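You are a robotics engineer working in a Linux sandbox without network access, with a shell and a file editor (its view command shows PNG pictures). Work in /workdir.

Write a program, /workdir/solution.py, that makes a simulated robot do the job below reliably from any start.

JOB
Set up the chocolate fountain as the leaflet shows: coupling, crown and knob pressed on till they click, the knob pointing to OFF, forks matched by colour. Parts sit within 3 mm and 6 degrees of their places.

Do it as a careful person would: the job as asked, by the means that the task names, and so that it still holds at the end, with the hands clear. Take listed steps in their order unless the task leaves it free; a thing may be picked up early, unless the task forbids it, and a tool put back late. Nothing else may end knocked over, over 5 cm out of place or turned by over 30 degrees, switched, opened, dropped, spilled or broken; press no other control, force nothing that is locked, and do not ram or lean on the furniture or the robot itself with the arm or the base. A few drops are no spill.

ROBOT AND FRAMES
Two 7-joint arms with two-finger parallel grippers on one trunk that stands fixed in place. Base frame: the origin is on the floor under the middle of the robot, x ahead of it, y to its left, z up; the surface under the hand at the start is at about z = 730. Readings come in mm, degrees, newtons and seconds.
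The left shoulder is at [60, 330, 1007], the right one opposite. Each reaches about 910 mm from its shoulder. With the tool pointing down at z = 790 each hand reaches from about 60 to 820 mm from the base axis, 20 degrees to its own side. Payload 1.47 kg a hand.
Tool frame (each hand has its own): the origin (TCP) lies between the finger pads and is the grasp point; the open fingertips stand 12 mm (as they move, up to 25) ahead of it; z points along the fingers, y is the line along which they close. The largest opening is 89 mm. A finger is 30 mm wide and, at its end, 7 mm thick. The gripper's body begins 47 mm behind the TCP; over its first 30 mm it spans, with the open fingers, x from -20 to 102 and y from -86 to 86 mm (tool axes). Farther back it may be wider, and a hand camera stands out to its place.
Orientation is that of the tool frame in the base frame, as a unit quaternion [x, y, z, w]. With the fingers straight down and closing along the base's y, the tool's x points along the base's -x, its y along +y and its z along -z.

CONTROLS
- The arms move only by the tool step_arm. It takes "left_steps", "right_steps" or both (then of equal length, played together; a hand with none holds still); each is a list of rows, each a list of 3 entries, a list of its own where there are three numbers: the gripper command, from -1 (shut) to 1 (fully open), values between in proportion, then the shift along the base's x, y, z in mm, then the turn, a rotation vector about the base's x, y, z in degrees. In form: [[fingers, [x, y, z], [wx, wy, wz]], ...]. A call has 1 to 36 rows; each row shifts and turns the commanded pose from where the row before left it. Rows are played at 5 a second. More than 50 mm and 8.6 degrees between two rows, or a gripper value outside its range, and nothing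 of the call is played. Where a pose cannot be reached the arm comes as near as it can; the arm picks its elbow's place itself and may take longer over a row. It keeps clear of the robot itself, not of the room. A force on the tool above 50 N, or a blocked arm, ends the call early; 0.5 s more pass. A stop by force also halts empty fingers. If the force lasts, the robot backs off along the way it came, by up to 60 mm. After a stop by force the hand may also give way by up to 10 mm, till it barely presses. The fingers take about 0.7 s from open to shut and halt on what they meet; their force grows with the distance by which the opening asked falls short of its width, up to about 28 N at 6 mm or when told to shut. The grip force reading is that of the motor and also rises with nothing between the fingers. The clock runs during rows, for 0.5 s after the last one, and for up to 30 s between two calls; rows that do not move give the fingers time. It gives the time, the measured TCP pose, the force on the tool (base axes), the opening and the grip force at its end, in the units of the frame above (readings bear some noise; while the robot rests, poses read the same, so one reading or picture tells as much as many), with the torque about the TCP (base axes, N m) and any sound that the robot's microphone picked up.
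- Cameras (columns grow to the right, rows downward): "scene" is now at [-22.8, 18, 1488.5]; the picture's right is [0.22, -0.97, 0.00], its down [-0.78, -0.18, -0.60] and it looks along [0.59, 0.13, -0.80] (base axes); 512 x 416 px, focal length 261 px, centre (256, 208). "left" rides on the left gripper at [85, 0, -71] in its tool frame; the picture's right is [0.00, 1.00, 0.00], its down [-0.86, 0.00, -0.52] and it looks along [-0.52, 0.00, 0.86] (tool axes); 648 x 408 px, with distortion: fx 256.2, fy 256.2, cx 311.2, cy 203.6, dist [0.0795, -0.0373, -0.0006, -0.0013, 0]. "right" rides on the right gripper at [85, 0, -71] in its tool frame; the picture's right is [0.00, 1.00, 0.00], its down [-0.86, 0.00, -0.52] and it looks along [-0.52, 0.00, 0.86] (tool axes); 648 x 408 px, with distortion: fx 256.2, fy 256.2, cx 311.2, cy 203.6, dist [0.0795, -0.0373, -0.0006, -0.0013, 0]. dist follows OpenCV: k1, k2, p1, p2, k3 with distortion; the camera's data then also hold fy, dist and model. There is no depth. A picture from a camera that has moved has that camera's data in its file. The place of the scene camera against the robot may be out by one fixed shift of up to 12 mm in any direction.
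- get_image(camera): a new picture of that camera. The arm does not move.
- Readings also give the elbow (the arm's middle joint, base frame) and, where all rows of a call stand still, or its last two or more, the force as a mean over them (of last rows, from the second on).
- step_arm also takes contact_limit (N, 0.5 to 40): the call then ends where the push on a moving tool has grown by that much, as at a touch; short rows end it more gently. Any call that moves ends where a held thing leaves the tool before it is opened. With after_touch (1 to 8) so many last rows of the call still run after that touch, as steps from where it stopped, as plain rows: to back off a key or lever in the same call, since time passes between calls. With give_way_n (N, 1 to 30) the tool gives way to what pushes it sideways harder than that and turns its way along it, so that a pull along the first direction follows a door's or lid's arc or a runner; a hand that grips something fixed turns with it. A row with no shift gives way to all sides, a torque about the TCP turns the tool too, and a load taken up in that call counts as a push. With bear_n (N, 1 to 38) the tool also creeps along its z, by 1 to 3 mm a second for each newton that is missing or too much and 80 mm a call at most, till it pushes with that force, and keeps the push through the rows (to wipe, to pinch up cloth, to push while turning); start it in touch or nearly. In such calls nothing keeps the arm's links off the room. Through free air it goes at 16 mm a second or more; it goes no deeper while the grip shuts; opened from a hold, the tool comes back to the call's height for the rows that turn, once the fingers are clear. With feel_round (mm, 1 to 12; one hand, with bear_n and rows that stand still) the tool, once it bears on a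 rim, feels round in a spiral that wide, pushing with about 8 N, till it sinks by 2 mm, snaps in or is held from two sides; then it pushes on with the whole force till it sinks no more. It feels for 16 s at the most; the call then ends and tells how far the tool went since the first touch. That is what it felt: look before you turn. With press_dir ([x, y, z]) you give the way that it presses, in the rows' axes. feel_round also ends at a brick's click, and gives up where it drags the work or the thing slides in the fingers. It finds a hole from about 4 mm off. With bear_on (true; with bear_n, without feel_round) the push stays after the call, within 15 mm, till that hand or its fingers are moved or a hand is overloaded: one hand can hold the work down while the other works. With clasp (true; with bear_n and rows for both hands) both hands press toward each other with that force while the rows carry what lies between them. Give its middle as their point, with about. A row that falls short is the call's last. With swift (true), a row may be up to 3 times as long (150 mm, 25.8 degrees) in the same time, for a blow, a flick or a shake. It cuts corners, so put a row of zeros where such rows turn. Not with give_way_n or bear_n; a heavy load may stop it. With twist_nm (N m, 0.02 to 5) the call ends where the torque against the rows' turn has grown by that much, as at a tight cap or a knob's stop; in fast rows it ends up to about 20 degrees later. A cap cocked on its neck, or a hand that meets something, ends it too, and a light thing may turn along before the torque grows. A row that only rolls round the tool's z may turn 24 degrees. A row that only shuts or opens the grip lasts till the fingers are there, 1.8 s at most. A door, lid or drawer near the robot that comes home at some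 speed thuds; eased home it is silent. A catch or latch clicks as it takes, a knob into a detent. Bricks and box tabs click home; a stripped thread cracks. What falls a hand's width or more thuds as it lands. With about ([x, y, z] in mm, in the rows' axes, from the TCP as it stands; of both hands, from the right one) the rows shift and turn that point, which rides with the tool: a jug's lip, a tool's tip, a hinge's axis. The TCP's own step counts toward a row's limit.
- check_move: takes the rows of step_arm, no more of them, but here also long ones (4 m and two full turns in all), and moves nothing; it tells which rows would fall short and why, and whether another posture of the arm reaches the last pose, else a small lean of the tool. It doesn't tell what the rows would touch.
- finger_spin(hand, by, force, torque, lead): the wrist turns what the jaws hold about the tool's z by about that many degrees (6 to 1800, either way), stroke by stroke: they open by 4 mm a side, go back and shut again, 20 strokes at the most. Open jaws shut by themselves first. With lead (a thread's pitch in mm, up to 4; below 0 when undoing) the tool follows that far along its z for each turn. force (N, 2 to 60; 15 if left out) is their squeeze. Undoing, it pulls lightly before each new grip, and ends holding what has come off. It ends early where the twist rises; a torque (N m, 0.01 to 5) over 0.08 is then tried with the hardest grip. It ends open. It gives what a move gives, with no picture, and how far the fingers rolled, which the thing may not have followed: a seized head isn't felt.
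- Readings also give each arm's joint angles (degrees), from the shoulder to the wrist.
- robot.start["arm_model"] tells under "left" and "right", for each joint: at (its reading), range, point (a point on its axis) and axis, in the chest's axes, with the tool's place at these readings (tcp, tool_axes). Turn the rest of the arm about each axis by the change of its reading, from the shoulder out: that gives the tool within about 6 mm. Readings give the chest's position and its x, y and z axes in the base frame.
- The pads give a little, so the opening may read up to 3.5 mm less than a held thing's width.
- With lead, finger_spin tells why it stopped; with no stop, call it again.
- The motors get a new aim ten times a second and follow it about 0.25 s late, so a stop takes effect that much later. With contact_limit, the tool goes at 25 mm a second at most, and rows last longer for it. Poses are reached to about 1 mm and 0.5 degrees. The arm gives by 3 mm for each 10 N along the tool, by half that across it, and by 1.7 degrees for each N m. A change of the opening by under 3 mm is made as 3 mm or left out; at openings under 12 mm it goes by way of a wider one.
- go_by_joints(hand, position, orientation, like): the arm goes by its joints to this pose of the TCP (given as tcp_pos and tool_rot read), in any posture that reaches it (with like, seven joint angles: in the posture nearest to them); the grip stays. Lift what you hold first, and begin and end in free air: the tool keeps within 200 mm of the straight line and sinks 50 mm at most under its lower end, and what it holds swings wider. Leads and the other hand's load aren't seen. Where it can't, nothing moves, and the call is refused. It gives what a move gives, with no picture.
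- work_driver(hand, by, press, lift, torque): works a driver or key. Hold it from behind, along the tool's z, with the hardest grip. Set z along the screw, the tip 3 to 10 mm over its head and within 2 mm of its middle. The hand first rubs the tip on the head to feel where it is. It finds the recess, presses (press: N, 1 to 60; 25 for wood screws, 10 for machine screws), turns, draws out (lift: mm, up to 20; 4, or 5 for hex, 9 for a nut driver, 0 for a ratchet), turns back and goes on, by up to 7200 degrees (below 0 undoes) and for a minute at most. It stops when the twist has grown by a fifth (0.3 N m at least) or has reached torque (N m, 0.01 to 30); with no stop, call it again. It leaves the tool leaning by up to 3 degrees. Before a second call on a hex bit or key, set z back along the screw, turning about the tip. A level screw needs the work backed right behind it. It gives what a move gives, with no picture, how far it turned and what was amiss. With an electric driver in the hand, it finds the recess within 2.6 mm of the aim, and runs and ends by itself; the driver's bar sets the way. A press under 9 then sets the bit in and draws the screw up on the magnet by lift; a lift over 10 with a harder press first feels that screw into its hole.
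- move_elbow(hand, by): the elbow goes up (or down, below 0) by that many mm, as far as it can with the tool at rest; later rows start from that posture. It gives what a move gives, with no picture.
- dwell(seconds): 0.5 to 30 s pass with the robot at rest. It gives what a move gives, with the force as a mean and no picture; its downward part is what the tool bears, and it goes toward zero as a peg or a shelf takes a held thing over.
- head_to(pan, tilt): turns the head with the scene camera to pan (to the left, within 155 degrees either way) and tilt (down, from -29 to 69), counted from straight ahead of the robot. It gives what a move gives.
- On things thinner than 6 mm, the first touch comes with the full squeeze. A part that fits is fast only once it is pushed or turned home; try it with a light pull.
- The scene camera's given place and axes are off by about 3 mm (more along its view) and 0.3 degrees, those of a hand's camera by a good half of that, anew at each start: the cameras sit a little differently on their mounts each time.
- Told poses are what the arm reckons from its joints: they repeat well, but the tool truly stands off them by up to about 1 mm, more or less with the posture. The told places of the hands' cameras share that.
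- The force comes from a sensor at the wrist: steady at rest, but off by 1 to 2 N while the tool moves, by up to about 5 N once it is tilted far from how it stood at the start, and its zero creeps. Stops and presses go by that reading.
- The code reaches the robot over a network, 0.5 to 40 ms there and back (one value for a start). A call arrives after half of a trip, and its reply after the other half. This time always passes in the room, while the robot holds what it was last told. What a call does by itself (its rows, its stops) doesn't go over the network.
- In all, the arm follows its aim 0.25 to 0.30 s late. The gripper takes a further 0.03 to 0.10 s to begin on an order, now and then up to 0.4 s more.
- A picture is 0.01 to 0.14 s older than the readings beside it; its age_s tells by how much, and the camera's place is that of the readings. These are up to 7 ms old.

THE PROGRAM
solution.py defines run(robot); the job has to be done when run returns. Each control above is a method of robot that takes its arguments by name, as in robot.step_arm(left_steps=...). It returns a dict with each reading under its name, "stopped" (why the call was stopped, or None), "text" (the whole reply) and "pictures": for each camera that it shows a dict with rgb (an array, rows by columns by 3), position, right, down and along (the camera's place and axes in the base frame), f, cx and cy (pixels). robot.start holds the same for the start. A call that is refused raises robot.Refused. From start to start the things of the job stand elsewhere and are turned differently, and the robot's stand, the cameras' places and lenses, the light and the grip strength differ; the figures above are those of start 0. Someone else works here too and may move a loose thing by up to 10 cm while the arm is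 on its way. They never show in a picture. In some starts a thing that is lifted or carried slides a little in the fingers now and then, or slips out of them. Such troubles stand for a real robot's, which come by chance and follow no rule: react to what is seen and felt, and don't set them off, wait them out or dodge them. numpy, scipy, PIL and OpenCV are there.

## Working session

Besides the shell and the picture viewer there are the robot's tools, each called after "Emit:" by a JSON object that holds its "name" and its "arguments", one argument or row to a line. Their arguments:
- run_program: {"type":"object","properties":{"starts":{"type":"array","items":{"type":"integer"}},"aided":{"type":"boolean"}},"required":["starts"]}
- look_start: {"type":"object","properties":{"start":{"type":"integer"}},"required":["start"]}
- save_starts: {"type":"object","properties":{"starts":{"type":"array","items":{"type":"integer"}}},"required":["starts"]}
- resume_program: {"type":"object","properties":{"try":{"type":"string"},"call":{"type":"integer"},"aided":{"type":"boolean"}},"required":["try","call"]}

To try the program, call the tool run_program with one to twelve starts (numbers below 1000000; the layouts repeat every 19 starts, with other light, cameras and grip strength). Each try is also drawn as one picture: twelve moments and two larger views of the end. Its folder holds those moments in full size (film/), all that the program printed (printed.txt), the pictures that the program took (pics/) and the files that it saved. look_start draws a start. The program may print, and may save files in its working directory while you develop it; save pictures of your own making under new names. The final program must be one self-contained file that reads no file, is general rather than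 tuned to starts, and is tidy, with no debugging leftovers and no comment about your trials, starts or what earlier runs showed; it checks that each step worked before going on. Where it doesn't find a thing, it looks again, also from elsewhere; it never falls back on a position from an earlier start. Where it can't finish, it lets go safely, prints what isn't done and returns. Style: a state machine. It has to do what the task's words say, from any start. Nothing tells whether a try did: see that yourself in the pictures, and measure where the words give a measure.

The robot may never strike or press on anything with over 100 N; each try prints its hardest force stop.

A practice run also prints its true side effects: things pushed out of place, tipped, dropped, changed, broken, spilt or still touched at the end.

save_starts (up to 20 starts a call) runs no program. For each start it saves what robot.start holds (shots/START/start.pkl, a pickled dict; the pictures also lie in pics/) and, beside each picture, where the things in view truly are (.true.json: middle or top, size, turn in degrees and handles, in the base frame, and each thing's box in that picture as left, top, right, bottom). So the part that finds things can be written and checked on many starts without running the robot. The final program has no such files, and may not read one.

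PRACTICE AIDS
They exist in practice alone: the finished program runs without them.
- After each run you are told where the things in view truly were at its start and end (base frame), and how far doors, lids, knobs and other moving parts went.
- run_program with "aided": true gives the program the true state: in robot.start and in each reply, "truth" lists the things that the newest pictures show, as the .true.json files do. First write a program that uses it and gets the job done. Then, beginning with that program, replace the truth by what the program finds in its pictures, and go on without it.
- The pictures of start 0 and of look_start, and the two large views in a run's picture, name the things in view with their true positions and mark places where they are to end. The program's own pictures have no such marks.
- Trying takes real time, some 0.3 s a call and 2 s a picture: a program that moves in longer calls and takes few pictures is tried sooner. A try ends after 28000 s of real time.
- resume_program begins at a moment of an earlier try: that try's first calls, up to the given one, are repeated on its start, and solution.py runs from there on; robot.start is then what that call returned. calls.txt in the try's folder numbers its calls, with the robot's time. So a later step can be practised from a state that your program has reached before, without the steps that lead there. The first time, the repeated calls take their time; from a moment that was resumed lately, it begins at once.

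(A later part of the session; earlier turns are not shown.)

```bash
cd /workdir && cat src/a_shapes.py src/b_vision.py
```

```text
"""Sets up the chocolate fountain as its leaflet shows.

The hand cameras find each part by fitting its known shape to the edges in the pictures.
After a SURVEY of the table, a state machine takes the parts in the leaflet's order through
FIND, PICK, CARRY, SEAT and CHECK, with these states where they are needed:
    PUT_DOWN  to take a part anew with a better grasp, or to get it out of the way
    PRESS     to click a part on with the fingertips
    DIAL      to turn the knob to OFF
    SEARCH    to look for a part that has been moved or has slipped
Lengths are in mm, angles in degrees, forces in N.
"""
import re
from contextlib import suppress
from dataclasses import dataclass, field
from enum import Enum, auto
from functools import cache, cached_property
from itertools import permutations, product

import cv2
import numpy as np
from scipy.spatial.transform import Rotation

UP = np.array([0.0, 0.0, 1.0])
TABLE = 730.0
BOARD_HEIGHT = 10.0
LYING, OVERTURNED = 60.0, 150.0  # the tilts from which a part lies on its side or on its top


# ---------------------------------------------------------------- poses

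def unit(v):
    v = np.asarray(v, float)
    return v / (np.linalg.norm(v, axis=-1, keepdims=True) + 1e-12)


def turn(axis, degrees):
    return Rotation.from_rotvec(unit(axis) * degrees, degrees=True).as_matrix()


def yaw(degrees):
    return turn(UP, degrees)


def pitch(degrees):
    return turn([0, 1, 0], degrees)


def angle_between(a, b):
    return np.degrees(np.arccos(np.clip(unit(a) @ unit(b), -1, 1)))


def turn_onto(a, b):
    """The shortest turn that takes direction a to direction b."""
    axis = np.cross(unit(a), unit(b))
    return turn(axis if np.linalg.norm(axis) > 1e-9 else [0, 1, 0], angle_between(a, b))


def heading(v):
    return np.degrees(np.arctan2(v[1], v[0]))


def wrap(degrees):
    return (degrees + 180) % 360 - 180


class Pose:
    """A place p and axes R. Calling it takes points from its own frame to the outer one."""

    def __init__(self, p=(0, 0, 0), R=None):
        self.p = np.array(p, float)
        self.R = np.eye(3) if R is None else R

    def __call__(self, points):
        return np.asarray(points, float) @ self.R.T + self.p

    def __matmul__(self, other):
        return Pose(self(other.p), self.R @ other.R)

    def local(self, points):
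        return (np.asarray(points, float) - self.p) @ self.R

    def inverse(self):
        return Pose(-self.p @ self.R, self.R.T)

    def shifted(self, by):
        return Pose(self.p + by, self.R)

    def turned(self, R, about):
        return Pose(about + R @ (self.p - about), R @ self.R)

    @property
    def axis(self):
        return self.R[:, 2]

    @property
    def tilt(self):
        return angle_between(self.axis, UP)


# ---------------------------------------------------------------- shapes

class Shape:
    """What fitting and planning ask of a solid, all in the solid's own frame."""

    middle = np.zeros(3)
    reach = 0.0

    def distance(self, points):
        """Signed distance from each point to the surface."""
        raise NotImplementedError

    def edges(self, eye):
        """Points, tangents and weights of the edges that face the eye."""
        raise NotImplementedError

    def tops(self, pose, places):
        """The level of the posed solid's top over each place; far below where there is none."""
        points = places * [1, 1, 0] + UP * (pose(self.middle)[2] + self.reach)
        for _ in range(30):
            points[:, 2] -= np.maximum(self.distance(pose.local(points)), 0)
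        return points[:, 2]

    def hides(self, points, eye):
        """For each point, whether the solid stands between it and the eye."""
        ray = unit(eye - points)
        nearest = ((self.middle - points) * ray).sum(1)
        miss = np.linalg.norm(points + nearest[:, None] * ray - self.middle, axis=1)
        near = np.flatnonzero((miss < self.reach) & (nearest > -self.reach))
        hidden = np.zeros(len(points), bool)
        travelled = np.maximum(nearest[near] - self.reach, 1.2)
        for _ in range(30):
            if not len(near):
                break
            gap = self.distance(points[near] + travelled[:, None] * ray[near])
            hidden[near[gap < -0.3]] = True
            travelled = travelled + np.maximum(gap, 1.2)
            going = (gap >= -0.3) & (travelled < nearest[near] + self.reach)
            near, travelled = near[going], travelled[going]
        return hidden


class Lathe(Shape):
    """A solid of revolution about z, given by its (radius, height) section, anticlockwise."""

    CELL, MARGIN = 0.25, 12.0
    EDGE_POINTS, FACE_POINTS = 40, 12

    def __init__(self, *section):
        self.section = np.array(section, float)
        self.radius, self.height = self.section.max(0)
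        self.middle = UP * self.height / 2
        self.reach = np.hypot(self.radius, self.height / 2)
        self.sides = np.roll(self.section, -1, 0) - self.section
        self.normals = unit(self.sides[:, ::-1] * [1, -1])

    @cached_property
    def distances(self):
        width = int((self.radius + self.MARGIN) / self.CELL)
        solid = np.zeros((int((self.height + 2 * self.MARGIN) / self.CELL), 2 * width), np.uint8)
        for side in (1, -1):
            corners = (self.section * [side, 1] + [0, self.MARGIN]) / self.CELL + [width, 0]
            cv2.fillPoly(solid, [np.round(corners).astype(np.int32)], 1)
        outside, inside = (cv2.distanceTransform(m, cv2.DIST_L2, 5) for m in (1 - solid, solid))
        return (outside - np.maximum(inside - 1, 0))[:, width:] * self.CELL

    def distance(self, points):
        rows, columns = self.distances.shape
        r = np.hypot(points[..., 0], points[..., 1]) / self.CELL
        z = (points[..., 2] + self.MARGIN) / self.CELL
        i, j = np.clip(z, 0, rows - 1), np.minimum(r, columns - 1)
        beyond = np.hypot(z - i, r - j) * self.CELL
        return self.distances[(i + 0.5).astype(int), (j + 0.5).astype(int)] + beyond

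    @cached_property
    def rims(self):
        """Points on the circular edges, their tangents and the normals of the faces at either side."""
        rows = []
        for k, (r, z) in enumerate(self.section):
            if r > 0:
                count = int(np.clip(2.2 * r, 12, 64))
                a = (np.arange(count) + k / 3) * 2 * np.pi / count
                out = np.c_[np.cos(a), np.sin(a), 0 * a]
                faces = [n[0] * out + n[1] * UP for n in self.normals[[k - 1, k]]]
                rows.append([r * out + z * UP, np.cross(UP, out), *faces])
        return [np.vstack(column) for column in zip(*rows)]

    def edges(self, eye):
        points, tangents, before, after = self.rims
        front = [(face * (eye - points)).sum(1) > 0 for face in (before, after)]
        crease = np.clip(1.5 * (1 - (before * after).sum(1)), 0, 1) / 2
        weights = np.where(front[0] != front[1], 1.0, front[0] * crease)
        parts = [(points, tangents, weights)]
        bearing, away = np.arctan2(eye[1], eye[0]), np.hypot(eye[0], eye[1]) + 1e-9
        for (r, z), side, (outward, upward) in zip(self.section, self.sides, self.normals):
            cosine = (r - upward * (eye[2] - z) / max(outward, 1e-9)) / away
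            if outward > 0.1 and abs(cosine) < 1:
                for a in bearing + np.arccos(cosine) * np.array([1, -1]):
                    out = np.array([np.cos(a), np.sin(a), 0])
                    start, run = r * out + z * UP, side[0] * out + side[1] * UP
                    across = np.linalg.norm(np.cross(run, unit(eye - start)))
                    parts.append(line(start, start + run, int(across / 2.5)))
        return joined(parts)

    @cached_property
    def skin(self):
        """Evenly spread surface points and their normals."""
        area = np.cumsum(np.linalg.norm(self.sides, axis=1) * (self.section + self.sides / 2)[:, 0])
        share = np.interp((np.arange(400) + 0.5) / 400, np.r_[0, area / area[-1]], np.arange(len(area) + 1))
        k = share.astype(int)
        r, z = (self.section[k] + (share - k)[:, None] * self.sides[k]).T
        a = 2.39996 * np.arange(len(k))
        out = np.c_[np.cos(a), np.sin(a), 0 * a]
        return r[:, None] * out + z[:, None] * UP, self.normals[k, :1] * out + self.normals[k, 1:] * UP

    @cached_property
    def looks(self):
        """How it looks from 0, 5, ... 180 degrees off its axis toward x, counted from its middle.

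        For each such eye, as columns: points on the visible edges, points a little along them, and points that face it.
        """
        looks = []
        for polar in range(0, 181, 5):
            eye = self.middle + 280 * pitch(polar)[:, 2]
            (points, tangents, weights), (skin, normals) = self.edges(eye), self.skin
            facing = np.maximum((normals * unit(eye - skin)).sum(1), 0) ** 4
            rim = drawn(weights * ~self.hides(points, eye), self.EDGE_POINTS)
            face = drawn(facing * ~self.hides(skin, eye), self.FACE_POINTS)
            rows = np.vstack([points[rim], points[rim] + tangents[rim], skin[face]]) - self.middle
            looks.append(np.vstack([rows.T, np.ones(len(rows))]))
        return np.array(looks, np.float32)

    @cached_property
    def lying_tilts(self):
        """The tilts at which the solid can lie on its side: along the long sides of its hull."""
        hull = cv2.convexHull(self.section.astype(np.float32))[:, 0]
        sides = np.roll(hull, -1, 0) - hull
        return [90 - np.degrees(np.arctan2(dr, dz)) for dr, dz in sides if dz > 0.3 * self.height]

    def lowest(self, R):
        """The point that is lowest when the solid is turned by R."""
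        points = np.outer(self.section[:, 0], -unit(R[2] * [1, 1, 0])) + np.outer(self.section[:, 1], UP)
        return points[(points @ R[2]).argmin()]

    def resting(self, middle, R, level):
        """The pose with its middle over the given one and its lowest point at the level."""
        return Pose([*(middle - R @ self.middle)[:2], level - R[2] @ self.lowest(R)], R)


class Block(Shape):
    """A box between two corners; only its top shows edges, short of the rounded corners."""

    def __init__(self, low, high):
        self.low, self.high = np.array(low, float), np.array(high, float)
        self.middle, self.half = (self.low + self.high) / 2, (self.high - self.low) / 2
        self.reach = np.linalg.norm(self.half)

    def distance(self, points):
        over = np.abs(points - self.middle) - self.half
        return np.linalg.norm(np.maximum(over, 0), axis=-1) + np.minimum(over.max(-1), 0)

    def edges(self, eye):
        parts = []
        for k in (0, 1):
            along = np.eye(3)[1 - k] * max(self.half[1 - k] - 15, 5)
            for out in np.eye(3)[k] * [[1], [-1]]:
                top = self.middle + (out + UP) * self.half
                level = top - 2 * UP * self.half if out @ (eye - top) > 0 else top
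                parts.append(line(level - along, level + along, int(self.half[1 - k] / 4)))
        return joined(parts)


class Group(Shape):
    """Several solids, each at its own place."""

    def __init__(self, *members):
        self.members = [(shape, np.array(place, float)) for shape, place in members]
        self.middle = self.members[0][0].middle + self.members[0][1]
        self.reach = max(np.linalg.norm(s.middle + p - self.middle) + s.reach for s, p in self.members)

    def distance(self, points):
        return np.min([shape.distance(points - place) for shape, place in self.members], axis=0)

    def edges(self, eye):
        found = [(shape.edges(eye - place), place) for shape, place in self.members]
        return joined([(points + place, *rest) for (points, *rest), place in found])

    def hides(self, points, eye):
        return np.any([shape.hides(points - place, eye - place) for shape, place in self.members], axis=0)


def line(start, end, count):
    start, end = np.array(start, float), np.array(end, float)
    points = start + (np.arange(count)[:, None] + 0.5) / max(count, 1) * (end - start)
    return points, np.tile(unit(end - start), (count, 1)), np.ones(count)


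def drawn(weights, count):
    """So many indices, spread evenly by weight."""
    return np.searchsorted(np.cumsum(weights), (np.arange(count) + 0.5) / count * weights.sum())


def joined(parts):
    points, tangents, weights = (np.concatenate(column) for column in zip(*parts))
    return points[weights > 0.1], tangents[weights > 0.1], weights[weights > 0.1]


# ---------------------------------------------------------------- the things of the job

def tier(rim, collar):
    knee = (rim + collar) / 2 + 1
    return Lathe((collar - 4, 15), (knee, 9), (rim - 2, 0), (rim, 0), (rim, 2.5), (knee, 13), (collar, 18),
                 (collar, 26), (collar - 4, 26))


CUP = Lathe((0, 0), (23, 0), (27.5, 37), (24.8, 37), (24, 28), (0, 28))
FORK = Lathe((0, 0), (1.5, 0), (1.5, 73), (3, 73), (6, 80), (6, 117), (4, 121), (0, 121))
HANDLE = (74, 121)               # the coloured stretch of a fork
FORK_LYING = 88                  # its tilt on a level top
TUBE = Lathe((4.5, 20), (8, 20), (8, 62), (9.5, 62), (9.5, 72), (8, 72), (4.5, 67))
TUBES = [(12, 130), (50, 96), (50, -96), (12, -130)]
WELLS = [(-61.6, 113.3), (-61.6, -113.3)]
STEM = (-93, 0)
PEG = (0, -95, 0)                # where the auger stands on its board
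RACK = 130                       # how far back on their board the forks stand
FORK_COLOURS = ("green", "blue", "yellow", "red")

# The base's frame stands on the table under the drive shaft: x to the back, y to the left.
BASE = Group((Block((-115, -150, 0), (70, 150, 20)), (0, 0, 0)),
             (Lathe((0, 20), (52, 20), (52, 66), (41, 66), (38.5, 63.5), (38.5, 60), (3.7, 60), (3.7, 72), (0, 72)),
              (0, 0, 0)),
             (Lathe((0, 20), (3, 20), (3, 31), (0, 31)), (*STEM, 0)),
             *[(Lathe((0, 19), (24.6, 19), (24.6, 20), (0, 20)), (*well, 0)) for well in WELLS],
             *[(TUBE, (*tube, 0)) for tube in TUBES])
LEEWAY = Block((-155, -240, 0), (160, 240, 72))     # where its housing and tubes can be if it has been moved
TIER_BOARD = Group((Block((-155, -130, 0), (155, 130, BOARD_HEIGHT)), (0, 0, 0)))
FORK_BOARD = Group((Block((-155, -125, 0), (155, 125, BOARD_HEIGHT)), (0, 0, 0)),
                   (Block((-15, -112, 0), (15, 112, 40)), (RACK, 0, BOARD_HEIGHT)))
LEAFLET = Block((0, -225, 0), (100, 225, 335))


@dataclass(eq=False)
class Part:
    name: str
    shape: Lathe
    colour: str
    bands: list                  # where it may be gripped: lowest and highest level, and the width there
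    seat: tuple                  # its origin when assembled, in the base's frame
    travel: float                # how far it slides down onto its seat
    press: tuple = None          # if it clicks on: the level of its top and the opening to press there with
    drag: float = 0.0            # the friction that it meets on the way down
    pose: Pose = None
    placed: bool = False
    host: "Part" = None          # for a fork that was in the way, the fork in whose tube it waits
< truncated lines 354-698 >
...e.on_level(band, TABLE + BOARD_HEIGHT + 2), others)
        found += picture.share("wood", band)[seen].sum()
        total += seen.sum()
    return found / total


def fruit_share(pose, pictures):
    """How much of what a cup holds is red."""
    points = pose(corners(np.linspace(-13, 13, 6), np.linspace(-13, 13, 6), [35]))
    red = [picture.share("red", picture.project(points))[picture.shows(points)] for picture in pictures]
    return np.concatenate(red).sum() / max(sum(map(len, red)), 1)


def showing_top(pose, pictures):
    """Those pictures in which a part's top faces the camera."""
    return [picture for picture in pictures if angle_between(pose.axis, picture.eye - pose.p) < 72]


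def along_mark(shape, pose, pictures):
    """The knob's pose, turned about its axis till its x runs along the red mark; None if no mark shows."""
    top = corners(*[np.arange(-13, 13.1, 0.5)] * 2, [shape.height])
    top = top[np.hypot(top[:, 0], top[:, 1]) < 12.5]
    red, pictures = np.zeros(len(top)), showing_top(pose, pictures)
    for picture in pictures:
        pixels = picture.project(pose(top)).astype(np.float32)[None]
        r, g, _ = cv2.remap(picture.rgb, pixels[..., 0], pixels[..., 1], cv2.INTER_LINEAR)[0].T
        share = (r - g) / (r + 10)
        red += (share - np.median(share)) / len(pictures)
    if red.max() < 0.2:
        return None
    weights = np.maximum(red - 0.4 * red.max(), 0)
    middle = weights @ top[:, :2] / weights.sum()
    spread = top[:, :2] - middle
    along = np.linalg.eigh(spread.T * weights @ spread)[1][:, 1]
    return pose @ Pose(R=yaw(heading(along * np.sign(along @ middle))))


def along_handle(part, pose, pictures, others):
    """A fork's pose, slid along its axis till its handle lies where the pictures show its colour."""
    slides = np.arange(-35, 36)
    points = pose(np.outer(np.arange(HANDLE[0] + slides[0], HANDLE[1] + slides[-1]), UP))
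    shares = np.array([picture.share(part.colour, picture.project(points)) for picture in pictures])
    seen = np.array([picture.shows(points, others) for picture in pictures])
    votes = (seen * (shares - shares.max(initial=0) / 3)).sum(0) * np.ones(len(points))
    return pose.shifted(pose.axis * slides[np.convolve(votes, np.ones(np.ptp(HANDLE)), "valid").argmax()])


def in_fingers(shape, pose, picture):
    """The pose of a held shape; it is taken to have slid down only if that fits clearly better."""
    axes = yaw(heading(picture.tool.R[:, 1]) - 90)
    fits = [(1.17, fit(shape, pose, [picture], GRIPPED, axes=axes))]
    fits += [(1 - by / 150, fit(shape, pose.shifted(-UP * by), [picture], SLID, axes=axes)) for by in (0, 4, 9)]
    return best(*((bonus * edge_support(shape, found, [picture]), found) for bonus, found in fits))[1]


def likeness(part, pose, pictures, others=()):
    """How much the pictures look like the part at this pose, from 0 to 1."""
    rating = edge_support(part.shape, pose, pictures, others)
    rating *= np.sqrt(colour_support(part.shape, pose, part.colour, pictures, others))
    if part.shape is CUP and (fruit_share(pose, pictures) > 0.3) != (part.name == "raspberries"):
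        rating *= 0.3
    if part.name == "knob" and not along_mark(part.shape, pose, pictures):
        rating *= 0.5 if showing_top(pose, pictures) else 0.85
    return rating * (0.85 if pose.tilt > OVERTURNED else 1)


# ---------------------------------------------------------------- searching

GRID = 4.0


def sweep(shape, R, places, picture):
    """For each place, the share of the shape's edges that the picture shows if it stands there."""
    ratings = np.zeros(len(places))
    cells = np.round(places[:, :2] / max(80, shape.reach)) @ [1000, 1]
    for cell in np.unique(cells):
        members = np.flatnonzero(cells == cell)
        pose = Pose(places[members].mean(0), R)
        points, _, normals, weights = picture.outline(shape, pose)
        every = max(len(points) // 80, 1)
        points, normals, weights = points[::every], normals[::every], weights[::every]
        pixels = picture.project(points + (places[members] - pose.p)[:, None])
        found = picture.edge_layers[(*picture.cells(pixels), picture.bins(normals))]
        ratings[members] = found @ weights / (weights.sum() + 8) / 255
    return ratings


def peaks(ratings, places, apart, count):
    """Indices of the best rated places that lie some way from each other."""
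    ratings, found = ratings.copy(), []
    while len(found) < count and len(ratings) and ratings.max() > 0:
        found.append(ratings.argmax())
        ratings[np.linalg.norm(places - places[found[-1]], axis=1) < apart] = 0
    return found


def places_in_view(picture, step, height, area):
    low, high = area
    places = corners(np.arange(low[0], high[0], step), np.arange(low[1], high[1], step), [height])
    return places[picture.at(picture.valid & ~picture.fingers, picture.project(places))]


def find_base(pictures):
    """The base's pose, from pairs of coloured rings that lie as far apart as two of its tubes."""
    guesses = []
    for picture in pictures:
        rings = []
        for colour in ("red", "yellow", "green", "blue"):
            mask = (picture.colours[colour] > 0.5) & picture.valid & ~picture.fingers
            _, _, stats, centres = cv2.connectedComponentsWithStats(mask.astype(np.uint8))
            large = [k for k in np.argsort(-stats[:, 4])[1:5] if stats[k, 4] > 25]
            rings += [picture.on_level(centres[k], TABLE + 68)[:2] for k in large]
        for k, a in enumerate(rings):
            for b in rings[:k]:
                for c, d in ((np.array(c), np.array(d)) for c in TUBES for d in TUBES):
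                    if np.linalg.norm(c - d) > 100 and abs(np.linalg.norm(a - b) - np.linalg.norm(c - d)) < 8:
                        R = yaw(heading(a - b) - heading(c - d))
                        pose = Pose(np.r_[(a + b) / 2 - R[:2, :2] @ (c + d) / 2, TABLE], R)
                        guesses.append((sweep(BASE, R, pose.p[None], picture)[0], pose))
    poses = [fit(BASE, pose, pictures, STANDING) for _, pose in sorted(guesses, key=lambda g: -g[0])[:5]]
    return best(*((edge_support(BASE, pose, pictures), pose) for pose in poses))


def moved_poses(shape, pose, picture, others, count):
    """The likeliest few poses of a large standing shape that may have been pushed from this one."""
    edges = picture.new_edges(others)
    telling = cv2.GaussianBlur(edges, (0, 0), 2.5).astype(np.int16) - cv2.blur(edges, (25, 25))
    shifts, rows = corners(*[np.arange(-21, 22, 3)] * 2, [0]), []
    for rough in corners(*[np.arange(-90, 91, 45)] * 2, [0]):
        points, _, normals, weights = picture.outline(shape, pose.shifted(rough), others)
        if len(points) < 30:
            continue
        chosen = drawn(weights, 100)
        points, bins, pivot = points[chosen], picture.bins(normals[chosen]), points[chosen].mean(0)
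        for by in range(-8, 9, 2):
            pixels = picture.project((points - pivot) @ yaw(by).T + pivot + shifts[:, None])
            ratings = telling[(*picture.cells(pixels), bins)].mean(1) * weights.sum() / (weights.sum() + 60)
            rows.append((ratings.max(), pose.shifted(rough).turned(yaw(by), pivot).shifted(shifts[ratings.argmax()])))
    ratings, places = np.array([row[0] for row in rows]), np.array([row[1].p for row in rows])
    return [rows[k][1] for k in peaks(ratings, places, 5, count)]


def find_board(shape, pictures, area):
    """Ratings and poses for a board: its outline, with wood inside that is darker than the wood outside."""
    half = shape.members[0][0].half
    border = np.vstack([corners([-1, 1], np.linspace(-0.8, 0.8, 6), [0]), corners(np.linspace(-0.8, 0.8, 6), [-1, 1], [0])])
    outward = np.trunc(border)
    guesses = []
    for picture in pictures:
        places, darker = places_in_view(picture, 4, TABLE, area), 0.0
        for point, out in zip(border * half + UP * BOARD_HEIGHT, outward):
            inner, outer = (picture.project(places + point + out * by) for by in (-7, 14))
            darker += (picture.share("light", outer) > 1.15 * picture.share("light", inner)) * picture.share("wood", inner)
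        places = places[darker > 0.45 * len(border)]
        if len(places):
            ratings = sweep(shape, np.eye(3), places, picture)
            guesses += [Pose(places[k]) for k in peaks(ratings, places, 30, 2)]
    poses = [fit(shape, pose, pictures, STANDING) for pose in guesses]
    return [(edge_support(shape, pose, pictures), pose) for pose in poses]


def forks_over(board, pictures):
    """The share of the line over a board's rack in which the pictures show handles of forks."""
    places = board(corners([RACK], np.arange(-90, 91, 4), [110]))
    return sum(plan_view(pictures, colour, places)[0].mean() for colour in FORK_COLOURS)


def plan_view(pictures, layer, places):
    """The mean of a colour layer over the pictures that show each place, and whether any does."""
    total, views = 0.0, 0.0
    for picture in pictures:
        pixels = picture.project(places)
        seen = picture.at(picture.valid & ~picture.fingers, pixels)
        total, views = total + seen * picture.share(layer, pixels), views + seen
    return total / np.maximum(views, 1), views > 0


def box_sum(layer, radius):
    return cv2.boxFilter(layer.astype(np.float32), -1, (2 * int(radius / GRID) + 1,) * 2, normalize=False)


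def resting_poses(shape, tops, cells):
    """The ways in which a shape can rest over these cells of a map of levels: rows of cell, level and axis."""
    points = shape.rims[0][::max(len(shape.rims[0]) // 70, 1)] - shape.middle
    margin = int(shape.reach / GRID) + 2
    tops = np.pad(tops, margin, mode="edge").astype(np.float32)
    steps = np.array([tops.shape[1], 1])
    tilts = sorted({*range(0, 181, 15), *np.round(shape.lying_tilts)})
    rows = []
    for azimuth in range(0, 360, 15):
        turns, levels = [yaw(azimuth) @ pitch(tilt) for tilt in tilts], []
        for R in turns:
            under = np.vstack([points, shape.lowest(R) - shape.middle]) @ R.T
            reached = ((cells + margin) @ steps)[:, None] + np.round(under[:, :2] / GRID).astype(int) @ steps
            levels.append((tops.ravel()[reached] - under[:, 2].astype(np.float32)).max(1))
        levels = np.pad(levels, ((1, 1), (0, 0)), mode="reflect")
        steady = levels[1:-1] <= np.minimum(levels[:-2], levels[2:]) + 0.02 * shape.reach + 0.5
        steady[[0, -1]] = azimuth == 0
        rows += [np.c_[cells[where], level[where], np.tile(R[:, 2], (where.sum(), 1))].astype(np.float32)
                 for R, level, where in zip(turns, levels[1:-1], steady)]
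    return np.vstack(rows)


class Finder:
    """Rates many rough poses of a part at once, each given as a row of its middle and its axis."""

    def __init__(self, part, pictures, others):
        self.part, self.pictures = part, pictures
        self.edges = [picture.new_edges(others) for picture in pictures]

    def rate(self, poses, blur):
        """For each pose, by how much the pictures show its edges more than by chance, and its colour."""
        shape, count = self.part.shape, Lathe.EDGE_POINTS
        found, coloured, views = np.zeros((3, len(poses)))
        for picture, edges in zip(self.pictures, self.edges):
            seen = np.flatnonzero(picture.shows(poses[:, :3]))
            if not len(seen):
                continue
            pixels_wide = blur * picture.focal[0] / np.median(np.linalg.norm(poses[seen, :3] - picture.eye, axis=1))
            near, chance = cv2.GaussianBlur(edges, (0, 0), pixels_wide), cv2.blur(edges, (int(4 * pixels_wide + 11) | 1,) * 2)
            telling = near.astype(np.int16) - chance
            for batch in np.array_split(seen, len(seen) // 2000 + 1):
                middles, axes = poses[batch, :3], poses[batch, 3:]
                toward = unit(picture.eye - middles)
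                across = unit(np.cross(axes, toward))
                polar = np.degrees(np.arccos(np.clip((axes * toward).sum(1), -1, 1)))
                frames = np.dstack([np.cross(across, axes), across, axes, middles - picture.eye])
                q = (picture.lens @ picture.camera.R.T @ frames).astype(np.float32) @ shape.looks[np.round(polar / 5).astype(int)]
                rim, along, face = np.split((q[:, :2] / np.maximum(q[:, 2:], 1)).transpose(0, 2, 1), [count, 2 * count], axis=1)
                bins = (picture.bins(along - rim) + picture.BINS // 2) % picture.BINS
                found[batch] += telling[(*picture.cells(rim), bins)].mean(1)
                coloured[batch] += picture.share(self.part.colour, face).mean(1)
            views[seen] += 1
        return found / (views + 0.5) * np.sqrt(coloured / np.maximum(views, 1))

    def likeliest(self, poses, count):
        """The likeliest few poses that come of these rough ones when they are shaken about."""
        shape, shake = self.part.shape, np.random.default_rng(0)
        lever = np.repeat([1, shape.reach / 2], 3)
        ratings = self.rate(poses, 1.2 + shape.reach / 40)
        top = np.argsort(-ratings)[:4000]
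        poses = poses[top][peaks(ratings[top], poses[top] * lever, 6 + shape.reach / 8, 100)]
        for spread in (1.0, 0.6, 0.35) if len(poses) else []:
            tries = poses[:, None] + spread * shake.normal(size=(len(poses), 80, 6)) * [2, 2, 2, 0.08, 0.08, 0.08]
            tries[..., 3:] = unit(tries[..., 3:])
            tries[:, 0] = poses
            ratings = self.rate(tries.reshape(-1, 6), spread * (0.8 + shape.reach / 80)).reshape(len(poses), -1)
            poses, ratings = tries[range(len(poses)), ratings.argmax(1)], ratings.max(1)
        guesses = []
        for k in peaks(ratings, poses * lever, 8 + shape.reach / 4, count) if len(poses) else []:
            R = turn_onto(UP, poses[k, 3:])
            guesses.append(Pose(poses[k, :3] - R @ shape.middle, R))
        return guesses


def settle(shape, guess, pictures, others, levels):
    """Fitted poses near a guess, each with a bonus that is higher if it touches one of the levels or is steady on it."""
    middle = guess(shape.middle)
    fits = [(0.94, fit(shape, guess, pictures, FREE, others=others))]
    tilt = min(0, FORK_LYING if shape is FORK else 180, key=lambda tilt: abs(tilt - guess.tilt))
    R = turn_onto(guess.axis, yaw(heading(guess.axis)) @ pitch(tilt)[:, 2]) @ guess.R
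    bridging = shape is FORK and len(levels) > 1
    for level in levels:
        touching, steady = shape.resting(middle, guess.R, level), shape.resting(middle, R, level)
        if abs(touching(shape.middle) - middle)[2] < 8:
            fits.append((1.0, fit(shape, touching, pictures, FREE, others=others, level=level)))
        if abs(steady(shape.middle) - middle)[2] < 12 and abs(tilt - guess.tilt) < 25 and not bridging:
            fits.append((1.08, fit(shape, steady, pictures, STANDING, others=others, axes=np.eye(3))))
    return fits
```

```bash
cd /workdir && sed -n 350,414p src/a_shapes.py && sed -n 1,290p src/b_vision.py
```

```text
    drag: float = 0.0            # the friction that it meets on the way down
    pose: Pose = None
    placed: bool = False
    host: "Part" = None          # for a fork that was in the way, the fork in whose tube it waits
    ghosts: list = field(default_factory=list)      # places where a close look didn't show it

    def lose(self, place):
        """Notes that the part isn't at the place where it seemed to be."""
        self.ghosts.append(place)
        self.pose = None

    @property
    def middle(self):
        return self.pose(self.shape.middle)

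    @property
    def target(self):
        return (self.host or self).seat

    @property
    def lift(self):
        """How far it has to rise to be clear of what it stands on or in."""
        return 62.0 if self.shape is FORK else 28.0

    @property
    def most_short(self):
        """How far above its seat it may be let go."""
        return self.travel / 2 if self.press else 2.0

    @property
    def most_left(self):
        """How far above its seat it may seem to stop without having caught on something."""
        return self.travel - 3 if self.press else 35.0 if self.shape is FORK else 6.0

    @property
    def most_off(self):
        """How far its middle may seem to be from its place; a fork leans in its tube."""
        return 6.0 if self.shape is FORK else 3.0


def parts_of_leaflet():
    """The parts in the order in which the leaflet puts them on."""
    knob = Lathe((0, 0), (14.4, 0), (14.4, 17), (13.6, 18), (0, 18))
    coupling = Lathe((0, 12), (4.2, 12), (4.2, 2), (6.3, 0), (10.5, 0), (10.5, 14), (3.6, 14), (3.6, 28), (0, 28))
    basin = Lathe((12, 0), (38, 0), (38, 6), (78, 27), (78, 39), (75, 39), (74, 29), (37, 9), (37, 4.5), (29, 4.5),
                  (29, 19), (26, 17), (26, 4.5), (12, 4.5))
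    auger = Lathe((0, 0), (11, 0), (11, 100), (5, 100), (5, 106), (2.7, 112), (0, 112))
    tower = Lathe((14.5, 0), (25, 0), (25, 47), (22, 47), (22, 76), (19, 76), (19, 105), (16, 105), (16, 125),
                  (12.5, 125), (12.5, 2))
    crown = Lathe((18.5, 0), (20, 0), (20, 9), (22.4, 9), (22.4, 18), (15, 18), (12, 15), (12, 9), (16.5, 9), (16.5, 2))
    return [
        Part("knob", knob, "white", [(0, 18, 28.8)], (*STEM, 20), 11, press=(18, 0)),
        Part("coupling", coupling, "black", [(0, 14, 21)], (0, 0, 60), 12, press=(28, 0), drag=8),
        Part("basin", basin, "steel", [(7, 19, 58)], (0, 0, 60), 28),
        Part("auger", auger, "white", [(55, 100, 22)], (0, 0, 74), 14),
        Part("tower", tower, "steel", [(105, 125, 32), (76, 105, 38)], (0, 0, 64.5), 122),
        Part("large tier", tier(58, 26.5), "steel", [(18, 26, 53)], (0, 0, 96.5), 93),
        Part("middle tier", tier(48, 23.5), "steel", [(18, 26, 47)], (0, 0, 125), 65),
        Part("small tier", tier(38, 20.5), "steel", [(18, 26, 41)], (0, 0, 153.5), 36),
        Part("crown", crown, "steel", [(9, 18, 44.8)], (0, 0, 181.5), 8, press=(18, 30)),
        Part("raspberries", CUP, "any", [(25, 37, 55)], (*WELLS[0], 9), 11),
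        Part("marshmallows", CUP, "any", [(25, 37, 55)], (*WELLS[1], 9), 11),
        *[Part(f"{colour} fork", FORK, colour, [(82, 117, 12), (30, 72, 6)], None, 52) for colour in FORK_COLOURS],
    ]

# ---------------------------------------------------------------- pictures

CAMERA = np.array([85.0, 0.0, -71.0])


def fingertip(opening):
    """How far the fingertips stand ahead of the TCP; the fingers swing on 55 mm links."""
    return np.sqrt(55 ** 2 - (opening / 2 - 9) ** 2) - 30


def corners(x, y, z):
    return np.array(np.meshgrid(x, y, z), float).reshape(3, -1).T


@dataclass
class Calibration:
    """A hand camera's offset from its mount (camera axes) and how warm it shows wood."""
    shift: np.ndarray = field(default_factory=lambda: np.zeros(3))
    warmth: float = 0.6


class Picture:
    """A hand camera's picture, freed of lens distortion."""

    BINS = 8

    def __init__(self, data, tool, opening, calibration):
        self.tool, self.opening, self.calibration = tool, opening, calibration
        self.focal = np.array([data["f"], data.get("fy", data["f"])])
        self.centre = np.array([data["cx"], data["cy"]])
        axes = np.array([data["right"], data["down"], data["along"]], float).T
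        self.camera = Pose(tool(CAMERA) + axes @ calibration.shift, axes)
        self.eye = self.camera.p
        self.lens = np.array([[self.focal[0], 0, self.centre[0]], [0, self.focal[1], self.centre[1]], [0, 0, 1]])
        self.size = np.array(data["rgb"].shape[1::-1])
        u, v = cv2.initUndistortRectifyMap(self.lens, np.array(data.get("dist", [0] * 5), float), None, self.lens,
                                           tuple(self.size), cv2.CV_32FC1)
        self.valid = np.pad(((u > 2) & (v > 2) & (u < self.size[0] - 3) & (v < self.size[1] - 16))[2:-2, 2:-2], 2)
        sharp = cv2.remap(data["rgb"], u, v, cv2.INTER_CUBIC, borderMode=cv2.BORDER_REPLICATE)
        self.rgb = cv2.GaussianBlur(sharp.astype(np.float32), (0, 0), 0.6)

    def project(self, points):
        q = self.camera.local(points)
        return q[..., :2] / np.maximum(q[..., 2:], 1) * self.focal + self.centre

    def ray(self, pixels):
        flat = (np.asarray(pixels, float) - self.centre) / self.focal
        return unit(np.concatenate([flat, np.ones_like(flat[..., :1])], -1) @ self.camera.R.T)

    def on_level(self, pixels, height):
        ray = self.ray(pixels)
        return self.eye + ray * (height - self.eye[2]) / np.minimum(ray[..., 2:], -1e-3)

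    def cells(self, pixels):
        return tuple(np.clip(pixels[..., k] + 0.5, 0, int(self.size[k]) - 1).astype(int) for k in (1, 0))

    def at(self, layer, pixels):
        return layer[self.cells(pixels)]

    def share(self, colour, pixels):
        return self.at(self.colours[colour], pixels).astype(np.float32)

    @cached_property
    def fingers(self):
        """The pixels that the camera's own fingers cover."""
        mask = np.zeros(self.valid.shape, np.uint8)
        gap, tip = self.opening / 2, fingertip(self.opening)
        solids = [corners([-15, 16], [gap, gap + 7.5], [tip - 42, tip - 1]),
                  corners([-10, 9], [gap + 2, gap + 13], [tip - 45, tip - 7]),
                  np.vstack([corners([-16, 18], [gap + 4, gap + 14], [tip - 55, tip - 41]),
                             corners([-16, 16], [0.7 * gap + 5, 0.6 * gap + 48], [tip - 75, tip - 74])])]
        for solid in solids:
            for side in (1, -1):
                hull = cv2.convexHull(self.project(self.tool(solid * [1, side, 1])).astype(np.int32))
                cv2.fillConvexPoly(mask, hull, 1)
        return cv2.dilate(mask, np.ones((3, 3))) > 0

    def shows(self, points, others=()):
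        """For each point, whether it is in the picture and behind neither a finger nor another thing."""
        pixels = self.project(points)
        between = np.abs(self.tool.local(points)[..., 1]) < self.opening / 2 - 0.5
        seen = self.at(self.valid, pixels) & (between | ~self.at(self.fingers, pixels))
        for shape, pose in others:
            seen[seen] = ~shape.hides(pose.local(points[seen]), pose.local(self.eye))
        return seen

    @property
    def chroma(self):
        """Warmth (red against blue) and greenness (green against the other two) of each pixel."""
        r, g, b = np.log(cv2.GaussianBlur(self.rgb, (0, 0), 0.7) + 4).transpose(2, 0, 1)
        return r - b, g - (r + b) / 2

    @cached_property
    def colours(self):
        """For each colour, how well each pixel matches it, from 0 to 1."""
        warm, green = self.chroma
        warm = warm - (self.calibration.warmth - 0.55)
        wood = ramp(warm, 0.22, 0.40) * ramp(green, -0.25, -0.12) * ramp(green, 0.36, 0.24)
        light = self.rgb.mean(2) + 4
        light = light / np.percentile(light[wood > 0.5], 70) if (wood > 0.5).sum() > 500 else light / 110
        plain = (1 - wood) * ramp(np.abs(green), 0.3, 0.15) * ramp(warm, -0.5, -0.3)
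        red = ramp(green, -0.2, -0.35) * ramp(warm, 0.2, 0.4)
        layers = dict(wood=wood, light=light, steel=plain, white=plain * ramp(light, 0.5, 0.9),
                      black=np.maximum(plain * ramp(light, 0.8, 0.45), ramp(light, 0.3, 0.15)),
                      red=red, blue=ramp(warm, -0.55, -0.8), any=1 - wood,
                      yellow=ramp(green, 0.25, 0.4) * ramp(warm, 0.6, 0.9),
                      green=ramp(green, 0.25, 0.4) * ramp(warm, 0.4, 0.1))
        return {colour: layer.astype(np.float16) for colour, layer in layers.items()}

    @cached_property
    def edge_layers(self):
        """For each of BINS directions, how clear an edge across it lies within a pixel or so, from 0 to 255."""
        level = cv2.GaussianBlur(self.rgb.mean(2), (0, 0), 1.5) + 20
        du, dv = (cv2.Sobel(self.rgb, -1, *order, scale=1 / 8) / level[..., None] for order in ((1, 0), (0, 1)))
        a, b = (du * du - dv * dv).mean(2), 2 * (du * dv).mean(2)
        energy = np.hypot(a, b) + 1e-9
        layers = []
        for angle in np.arange(self.BINS) * 2 * np.pi / self.BINS:
            aligned = np.maximum((a * np.cos(angle) + b * np.sin(angle)) / energy, 0) ** 2
            layer = np.round(255 * aligned * clarity(np.sqrt(energy))).astype(np.uint8)
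            layers.append(cv2.dilate(layer, cv2.getStructuringElement(cv2.MORPH_CROSS, (3, 3))))
        return np.dstack(layers)

    def bins(self, directions):
        """The edge layer that belongs to each normal."""
        return np.round(np.arctan2(directions[..., 1], directions[..., 0]) / np.pi * self.BINS).astype(int) % self.BINS

    def new_edges(self, others):
        """The edge layers without the edges of the fingers and of known things."""
        known = np.zeros(self.edge_layers.shape, np.uint8)
        for shape, pose in others:
            _, pixels, normals, _ = self.outline(shape, pose)
            for near in (-1, 0, 1):
                known[(*self.cells(pixels), (self.bins(normals) + near) % self.BINS)] = 1
        return self.edge_layers * (1 - cv2.dilate(known, np.ones((5, 5)))) * (self.valid & ~self.fingers)[..., None]

    def nearest_edges(self, pixels, normals, span):
        """Offset along each normal to the likeliest edge within span pixels, and its clarity."""
        steps = np.arange(-span - 1, span + 1.1, 0.5)
        along = normals[:, ::-1] * [1, -1]
        grid = (pixels[:, None, None] + steps[:, None] * normals[:, None, None]
                + np.array([-1, 0, 1])[:, None, None] * along[:, None, None]).astype(np.float32)
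        flat = grid.reshape(-1, len(steps), 2)
        strip = cv2.remap(self.rgb, flat[..., 0], flat[..., 1], cv2.INTER_LINEAR, borderMode=cv2.BORDER_REPLICATE)
        strip = strip.reshape(len(pixels), 3, len(steps), 3).mean(1)
        slope = np.sqrt(((strip[:, 2:] - strip[:, :-2]) ** 2).mean(2))
        before, here, after = slope[:, :-2], slope[:, 1:-1], slope[:, 2:]
        clear = clarity(here / (strip[:, 2:-2].mean(2) + 20)) * ((here > before) & (here >= after))
        offsets = steps[2:-2] + 0.25 * (before - after) / np.minimum(before - 2 * here + after, -1e-6)
        chosen = np.arange(len(pixels)), (clear * np.sqrt(here) * np.exp(-(steps[2:-2] / span) ** 2)).argmax(1)
        return np.clip(offsets[chosen], -span, span), clear[chosen]

    def outline(self, shape, pose, others=()):
        """The visible edge points of a posed shape, their pixels, picture normals and weights."""
        eye = pose.local(self.eye)
        points, tangents, weights = shape.edges(eye)
        seen = self.shows(pose(points), others)
        seen[seen] = ~shape.hides(points[seen], eye)
        points, tangents = pose(points[seen]), tangents[seen] @ pose.R.T
        pixels = self.project(points)
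        normals = unit(self.project(points + 0.1 * tangents) - pixels)[:, ::-1] * [1, -1]
        return points, pixels, normals, weights[seen]


def ramp(x, zero, one):
    return np.clip((x - zero) / (one - zero), 0, 1)


def clarity(contrast):
    return contrast ** 2 / (contrast ** 2 + 0.045 ** 2)


def calibrate(pictures):
    """Finds where a camera truly sits from the outline of its open fingers, and its colour cast."""
    gap = pictures[0].opening / 2 + 0.5
    rims = [([11, gap, 11.1], [-11, gap, 11.1], 10), ([-14.9, gap, 7], [-14.9, gap, -20], 14),
            ([16, gap + 3.5, 10], [16, gap + 6.5, 10], 4), ([16, gap + 6.9, 10], [16, gap + 6.9, -2], 8)]
    points, tangents, _ = joined([line(np.multiply(a, [1, side, 1]), np.multiply(b, [1, side, 1]), count)
                                  for a, b, count in rims for side in (1, -1)])
    first = pictures[0]
    pixels = first.project(first.tool(points))
    normals = unit(first.project(first.tool(points + tangents)) - pixels)[:, ::-1] * [1, -1]
    inside = first.project(first.tool(np.outer(np.sign(points[:, 1]), [0, gap + 2, 0]) + [3, 0, 0]))
    normals *= np.sign(((pixels - inside) * normals).sum(1))[:, None]
    light = np.max([picture.rgb @ np.float32([1, 0, -0.7]) for picture in pictures], axis=0)
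    slopes = [cv2.Sobel(light, -1, *order, scale=1 / 8) for order in ((1, 0), (0, 1))]
    shift = np.zeros(3)
    for spread, blur in (([6, 6, 11], 1.5), ([1, 1, 2], 0.5), ([0.2, 0.2, 0.4], 0.5)):
        shifts = shift + corners(*(np.linspace(-s, s, 17) for s in spread))
        seen = first.project(first.tool(points) - (shifts @ first.camera.R.T)[:, None]).astype(np.float32)
        rise = sum(cv2.remap(cv2.GaussianBlur(slope, (0, 0), blur), seen[..., 0], seen[..., 1], cv2.INTER_CUBIC)
                   * normals[:, k] for k, slope in enumerate(slopes))
        shift = shifts[np.sqrt(np.maximum(rise, 0)).mean(1).argmax()]
    warm, green = np.concatenate([np.array(picture.chroma)[:, picture.valid] for picture in pictures], axis=1)
    return Calibration(shift, np.percentile(warm[(warm > 0.35) & (green > 0) & (green < 0.2)], 30))


# ---------------------------------------------------------------- fitting shapes to pictures

FREE = (20, 20, 20, 25, 25, 0.01)
STANDING = (20, 20, 0.5, 0.1, 0.1, 10)
GRIPPED, SLID = (3, 0.3, 0.4, 0.5, 1.5, 0.01), (3, 0.3, 3, 0.5, 5, 0.01)
COARSE, FINE = (6, 5, 4, 3, 2, 1.5, 1.5), (3, 2, 1.5, 1.5)


def best(*matches):
    """Of pairs of a rating and a pose, the best rated."""
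    return max(matches, key=lambda match: match[0], default=(0, None))


def fit(shape, pose, pictures, slack, spans=COARSE, others=(), axes=None, expected=None, level=None):
    """Moves a shape till its edges lie on those in the pictures.

    slack tells how far it is likely to lie from the expected pose: three shifts and three
    turns, along the given axes (its own if left out). With a level, it rests on that level.
    """
    expected = expected or pose
    axes = np.kron(np.eye(2), expected.R if axes is None else axes)
    stiffness = axes @ np.diag(np.r_[slack[:3], np.radians(slack[3:])] ** -2.0) @ axes.T
    for span in spans:
        pivot = pose(shape.middle)
        rows, gaps, trust = [], [], []
        for picture in pictures:
            points, pixels, normals, weights = picture.outline(shape, pose, others)
            if len(points) < 8:
                continue
            offsets, clear = picture.nearest_edges(pixels, normals, span)
            gain = np.stack([((picture.project(points + 0.1 * step) - pixels) * normals).sum(1) * 10
                             for step in np.eye(3)], axis=1)
            rows.append(np.hstack([gain, np.cross(points - pivot, gain)]))
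            gaps.append(offsets)
            trust.append(weights * clear * min(1.0, 60 / weights.sum()))
        if not rows:
            break
        if level is not None:
            foot = pose(shape.lowest(pose.R))
            rows.append([np.r_[UP, np.cross(foot - pivot, UP)] / 4])
            gaps.append([(level - foot[2]) / 4])
            trust.append([30.0])
        rows, gaps, trust = np.vstack(rows), np.concatenate(gaps), np.concatenate(trust)
        back = np.r_[expected(shape.middle) - pivot, Rotation.from_matrix(expected.R @ pose.R.T).as_rotvec()]
        step = np.zeros(6)
        for scale in (span, span / 2, span / 3):
            weighted = rows.T * trust / (1 + ((gaps - rows @ step) / scale) ** 2)
            step = np.linalg.solve(weighted @ rows + stiffness, weighted @ gaps + stiffness @ back)
        pose = pose.turned(Rotation.from_rotvec(step[3:]).as_matrix(), pivot).shifted(step[:3])
    return pose


def edge_support(shape, pose, pictures, others=()):
    """The share of a shape's visible edges that the pictures show, from 0 to 1."""
    found, total = 0.0, 6.0
    for picture in pictures:
        _, pixels, normals, weights = picture.outline(shape, pose, others)
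        if len(pixels):
            offsets, clear = picture.nearest_edges(pixels, normals, 1.5)
            found += weights @ (clear * np.exp(-(offsets / 1.2) ** 2))
            total += weights.sum()
    return found / total


def colour_support(shape, pose, colour, pictures, others=()):
    """The share of a shape's visible surface that has its colour; steel mirrors the table at its sides."""
    found, total = 0.0, 1.0
    points, normals = shape.skin
    for picture in pictures:
        eye = pose.local(picture.eye)
        facing = (normals * unit(eye - points)).sum(1)
        if colour == "steel":
            facing *= normals @ pose.R[2] > 0.5
        seen = (facing > 0.2) & picture.shows(pose(points), others) & ~shape.hides(points, eye)
        found += facing[seen] @ picture.share(colour, picture.project(pose(points[seen])))
        total += facing[seen].sum()
    return found / total


def surround_support(shape, pose, pictures, others=()):
    """The share of wood in a band round a shape's outline, where no known thing covers the table."""
    found, total = 6.0, 8.0
    for picture in pictures:
        pixels = picture.project(pose(shape.rims[0]))
        directions = unit(np.c_[np.cos(np.arange(24) * np.pi / 12), np.sin(np.arange(24) * np.pi / 12)])
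        band = pixels[(pixels @ directions.T).argmax(0)] + 4 * directions
        seen = picture.shows(picture.on_level(band, TABLE + BOARD_HEIGHT + 2), others)
        found += picture.share("wood", band)[seen].sum()
        total += seen.sum()
    return found / total


def fruit_share(pose, pictures):
```

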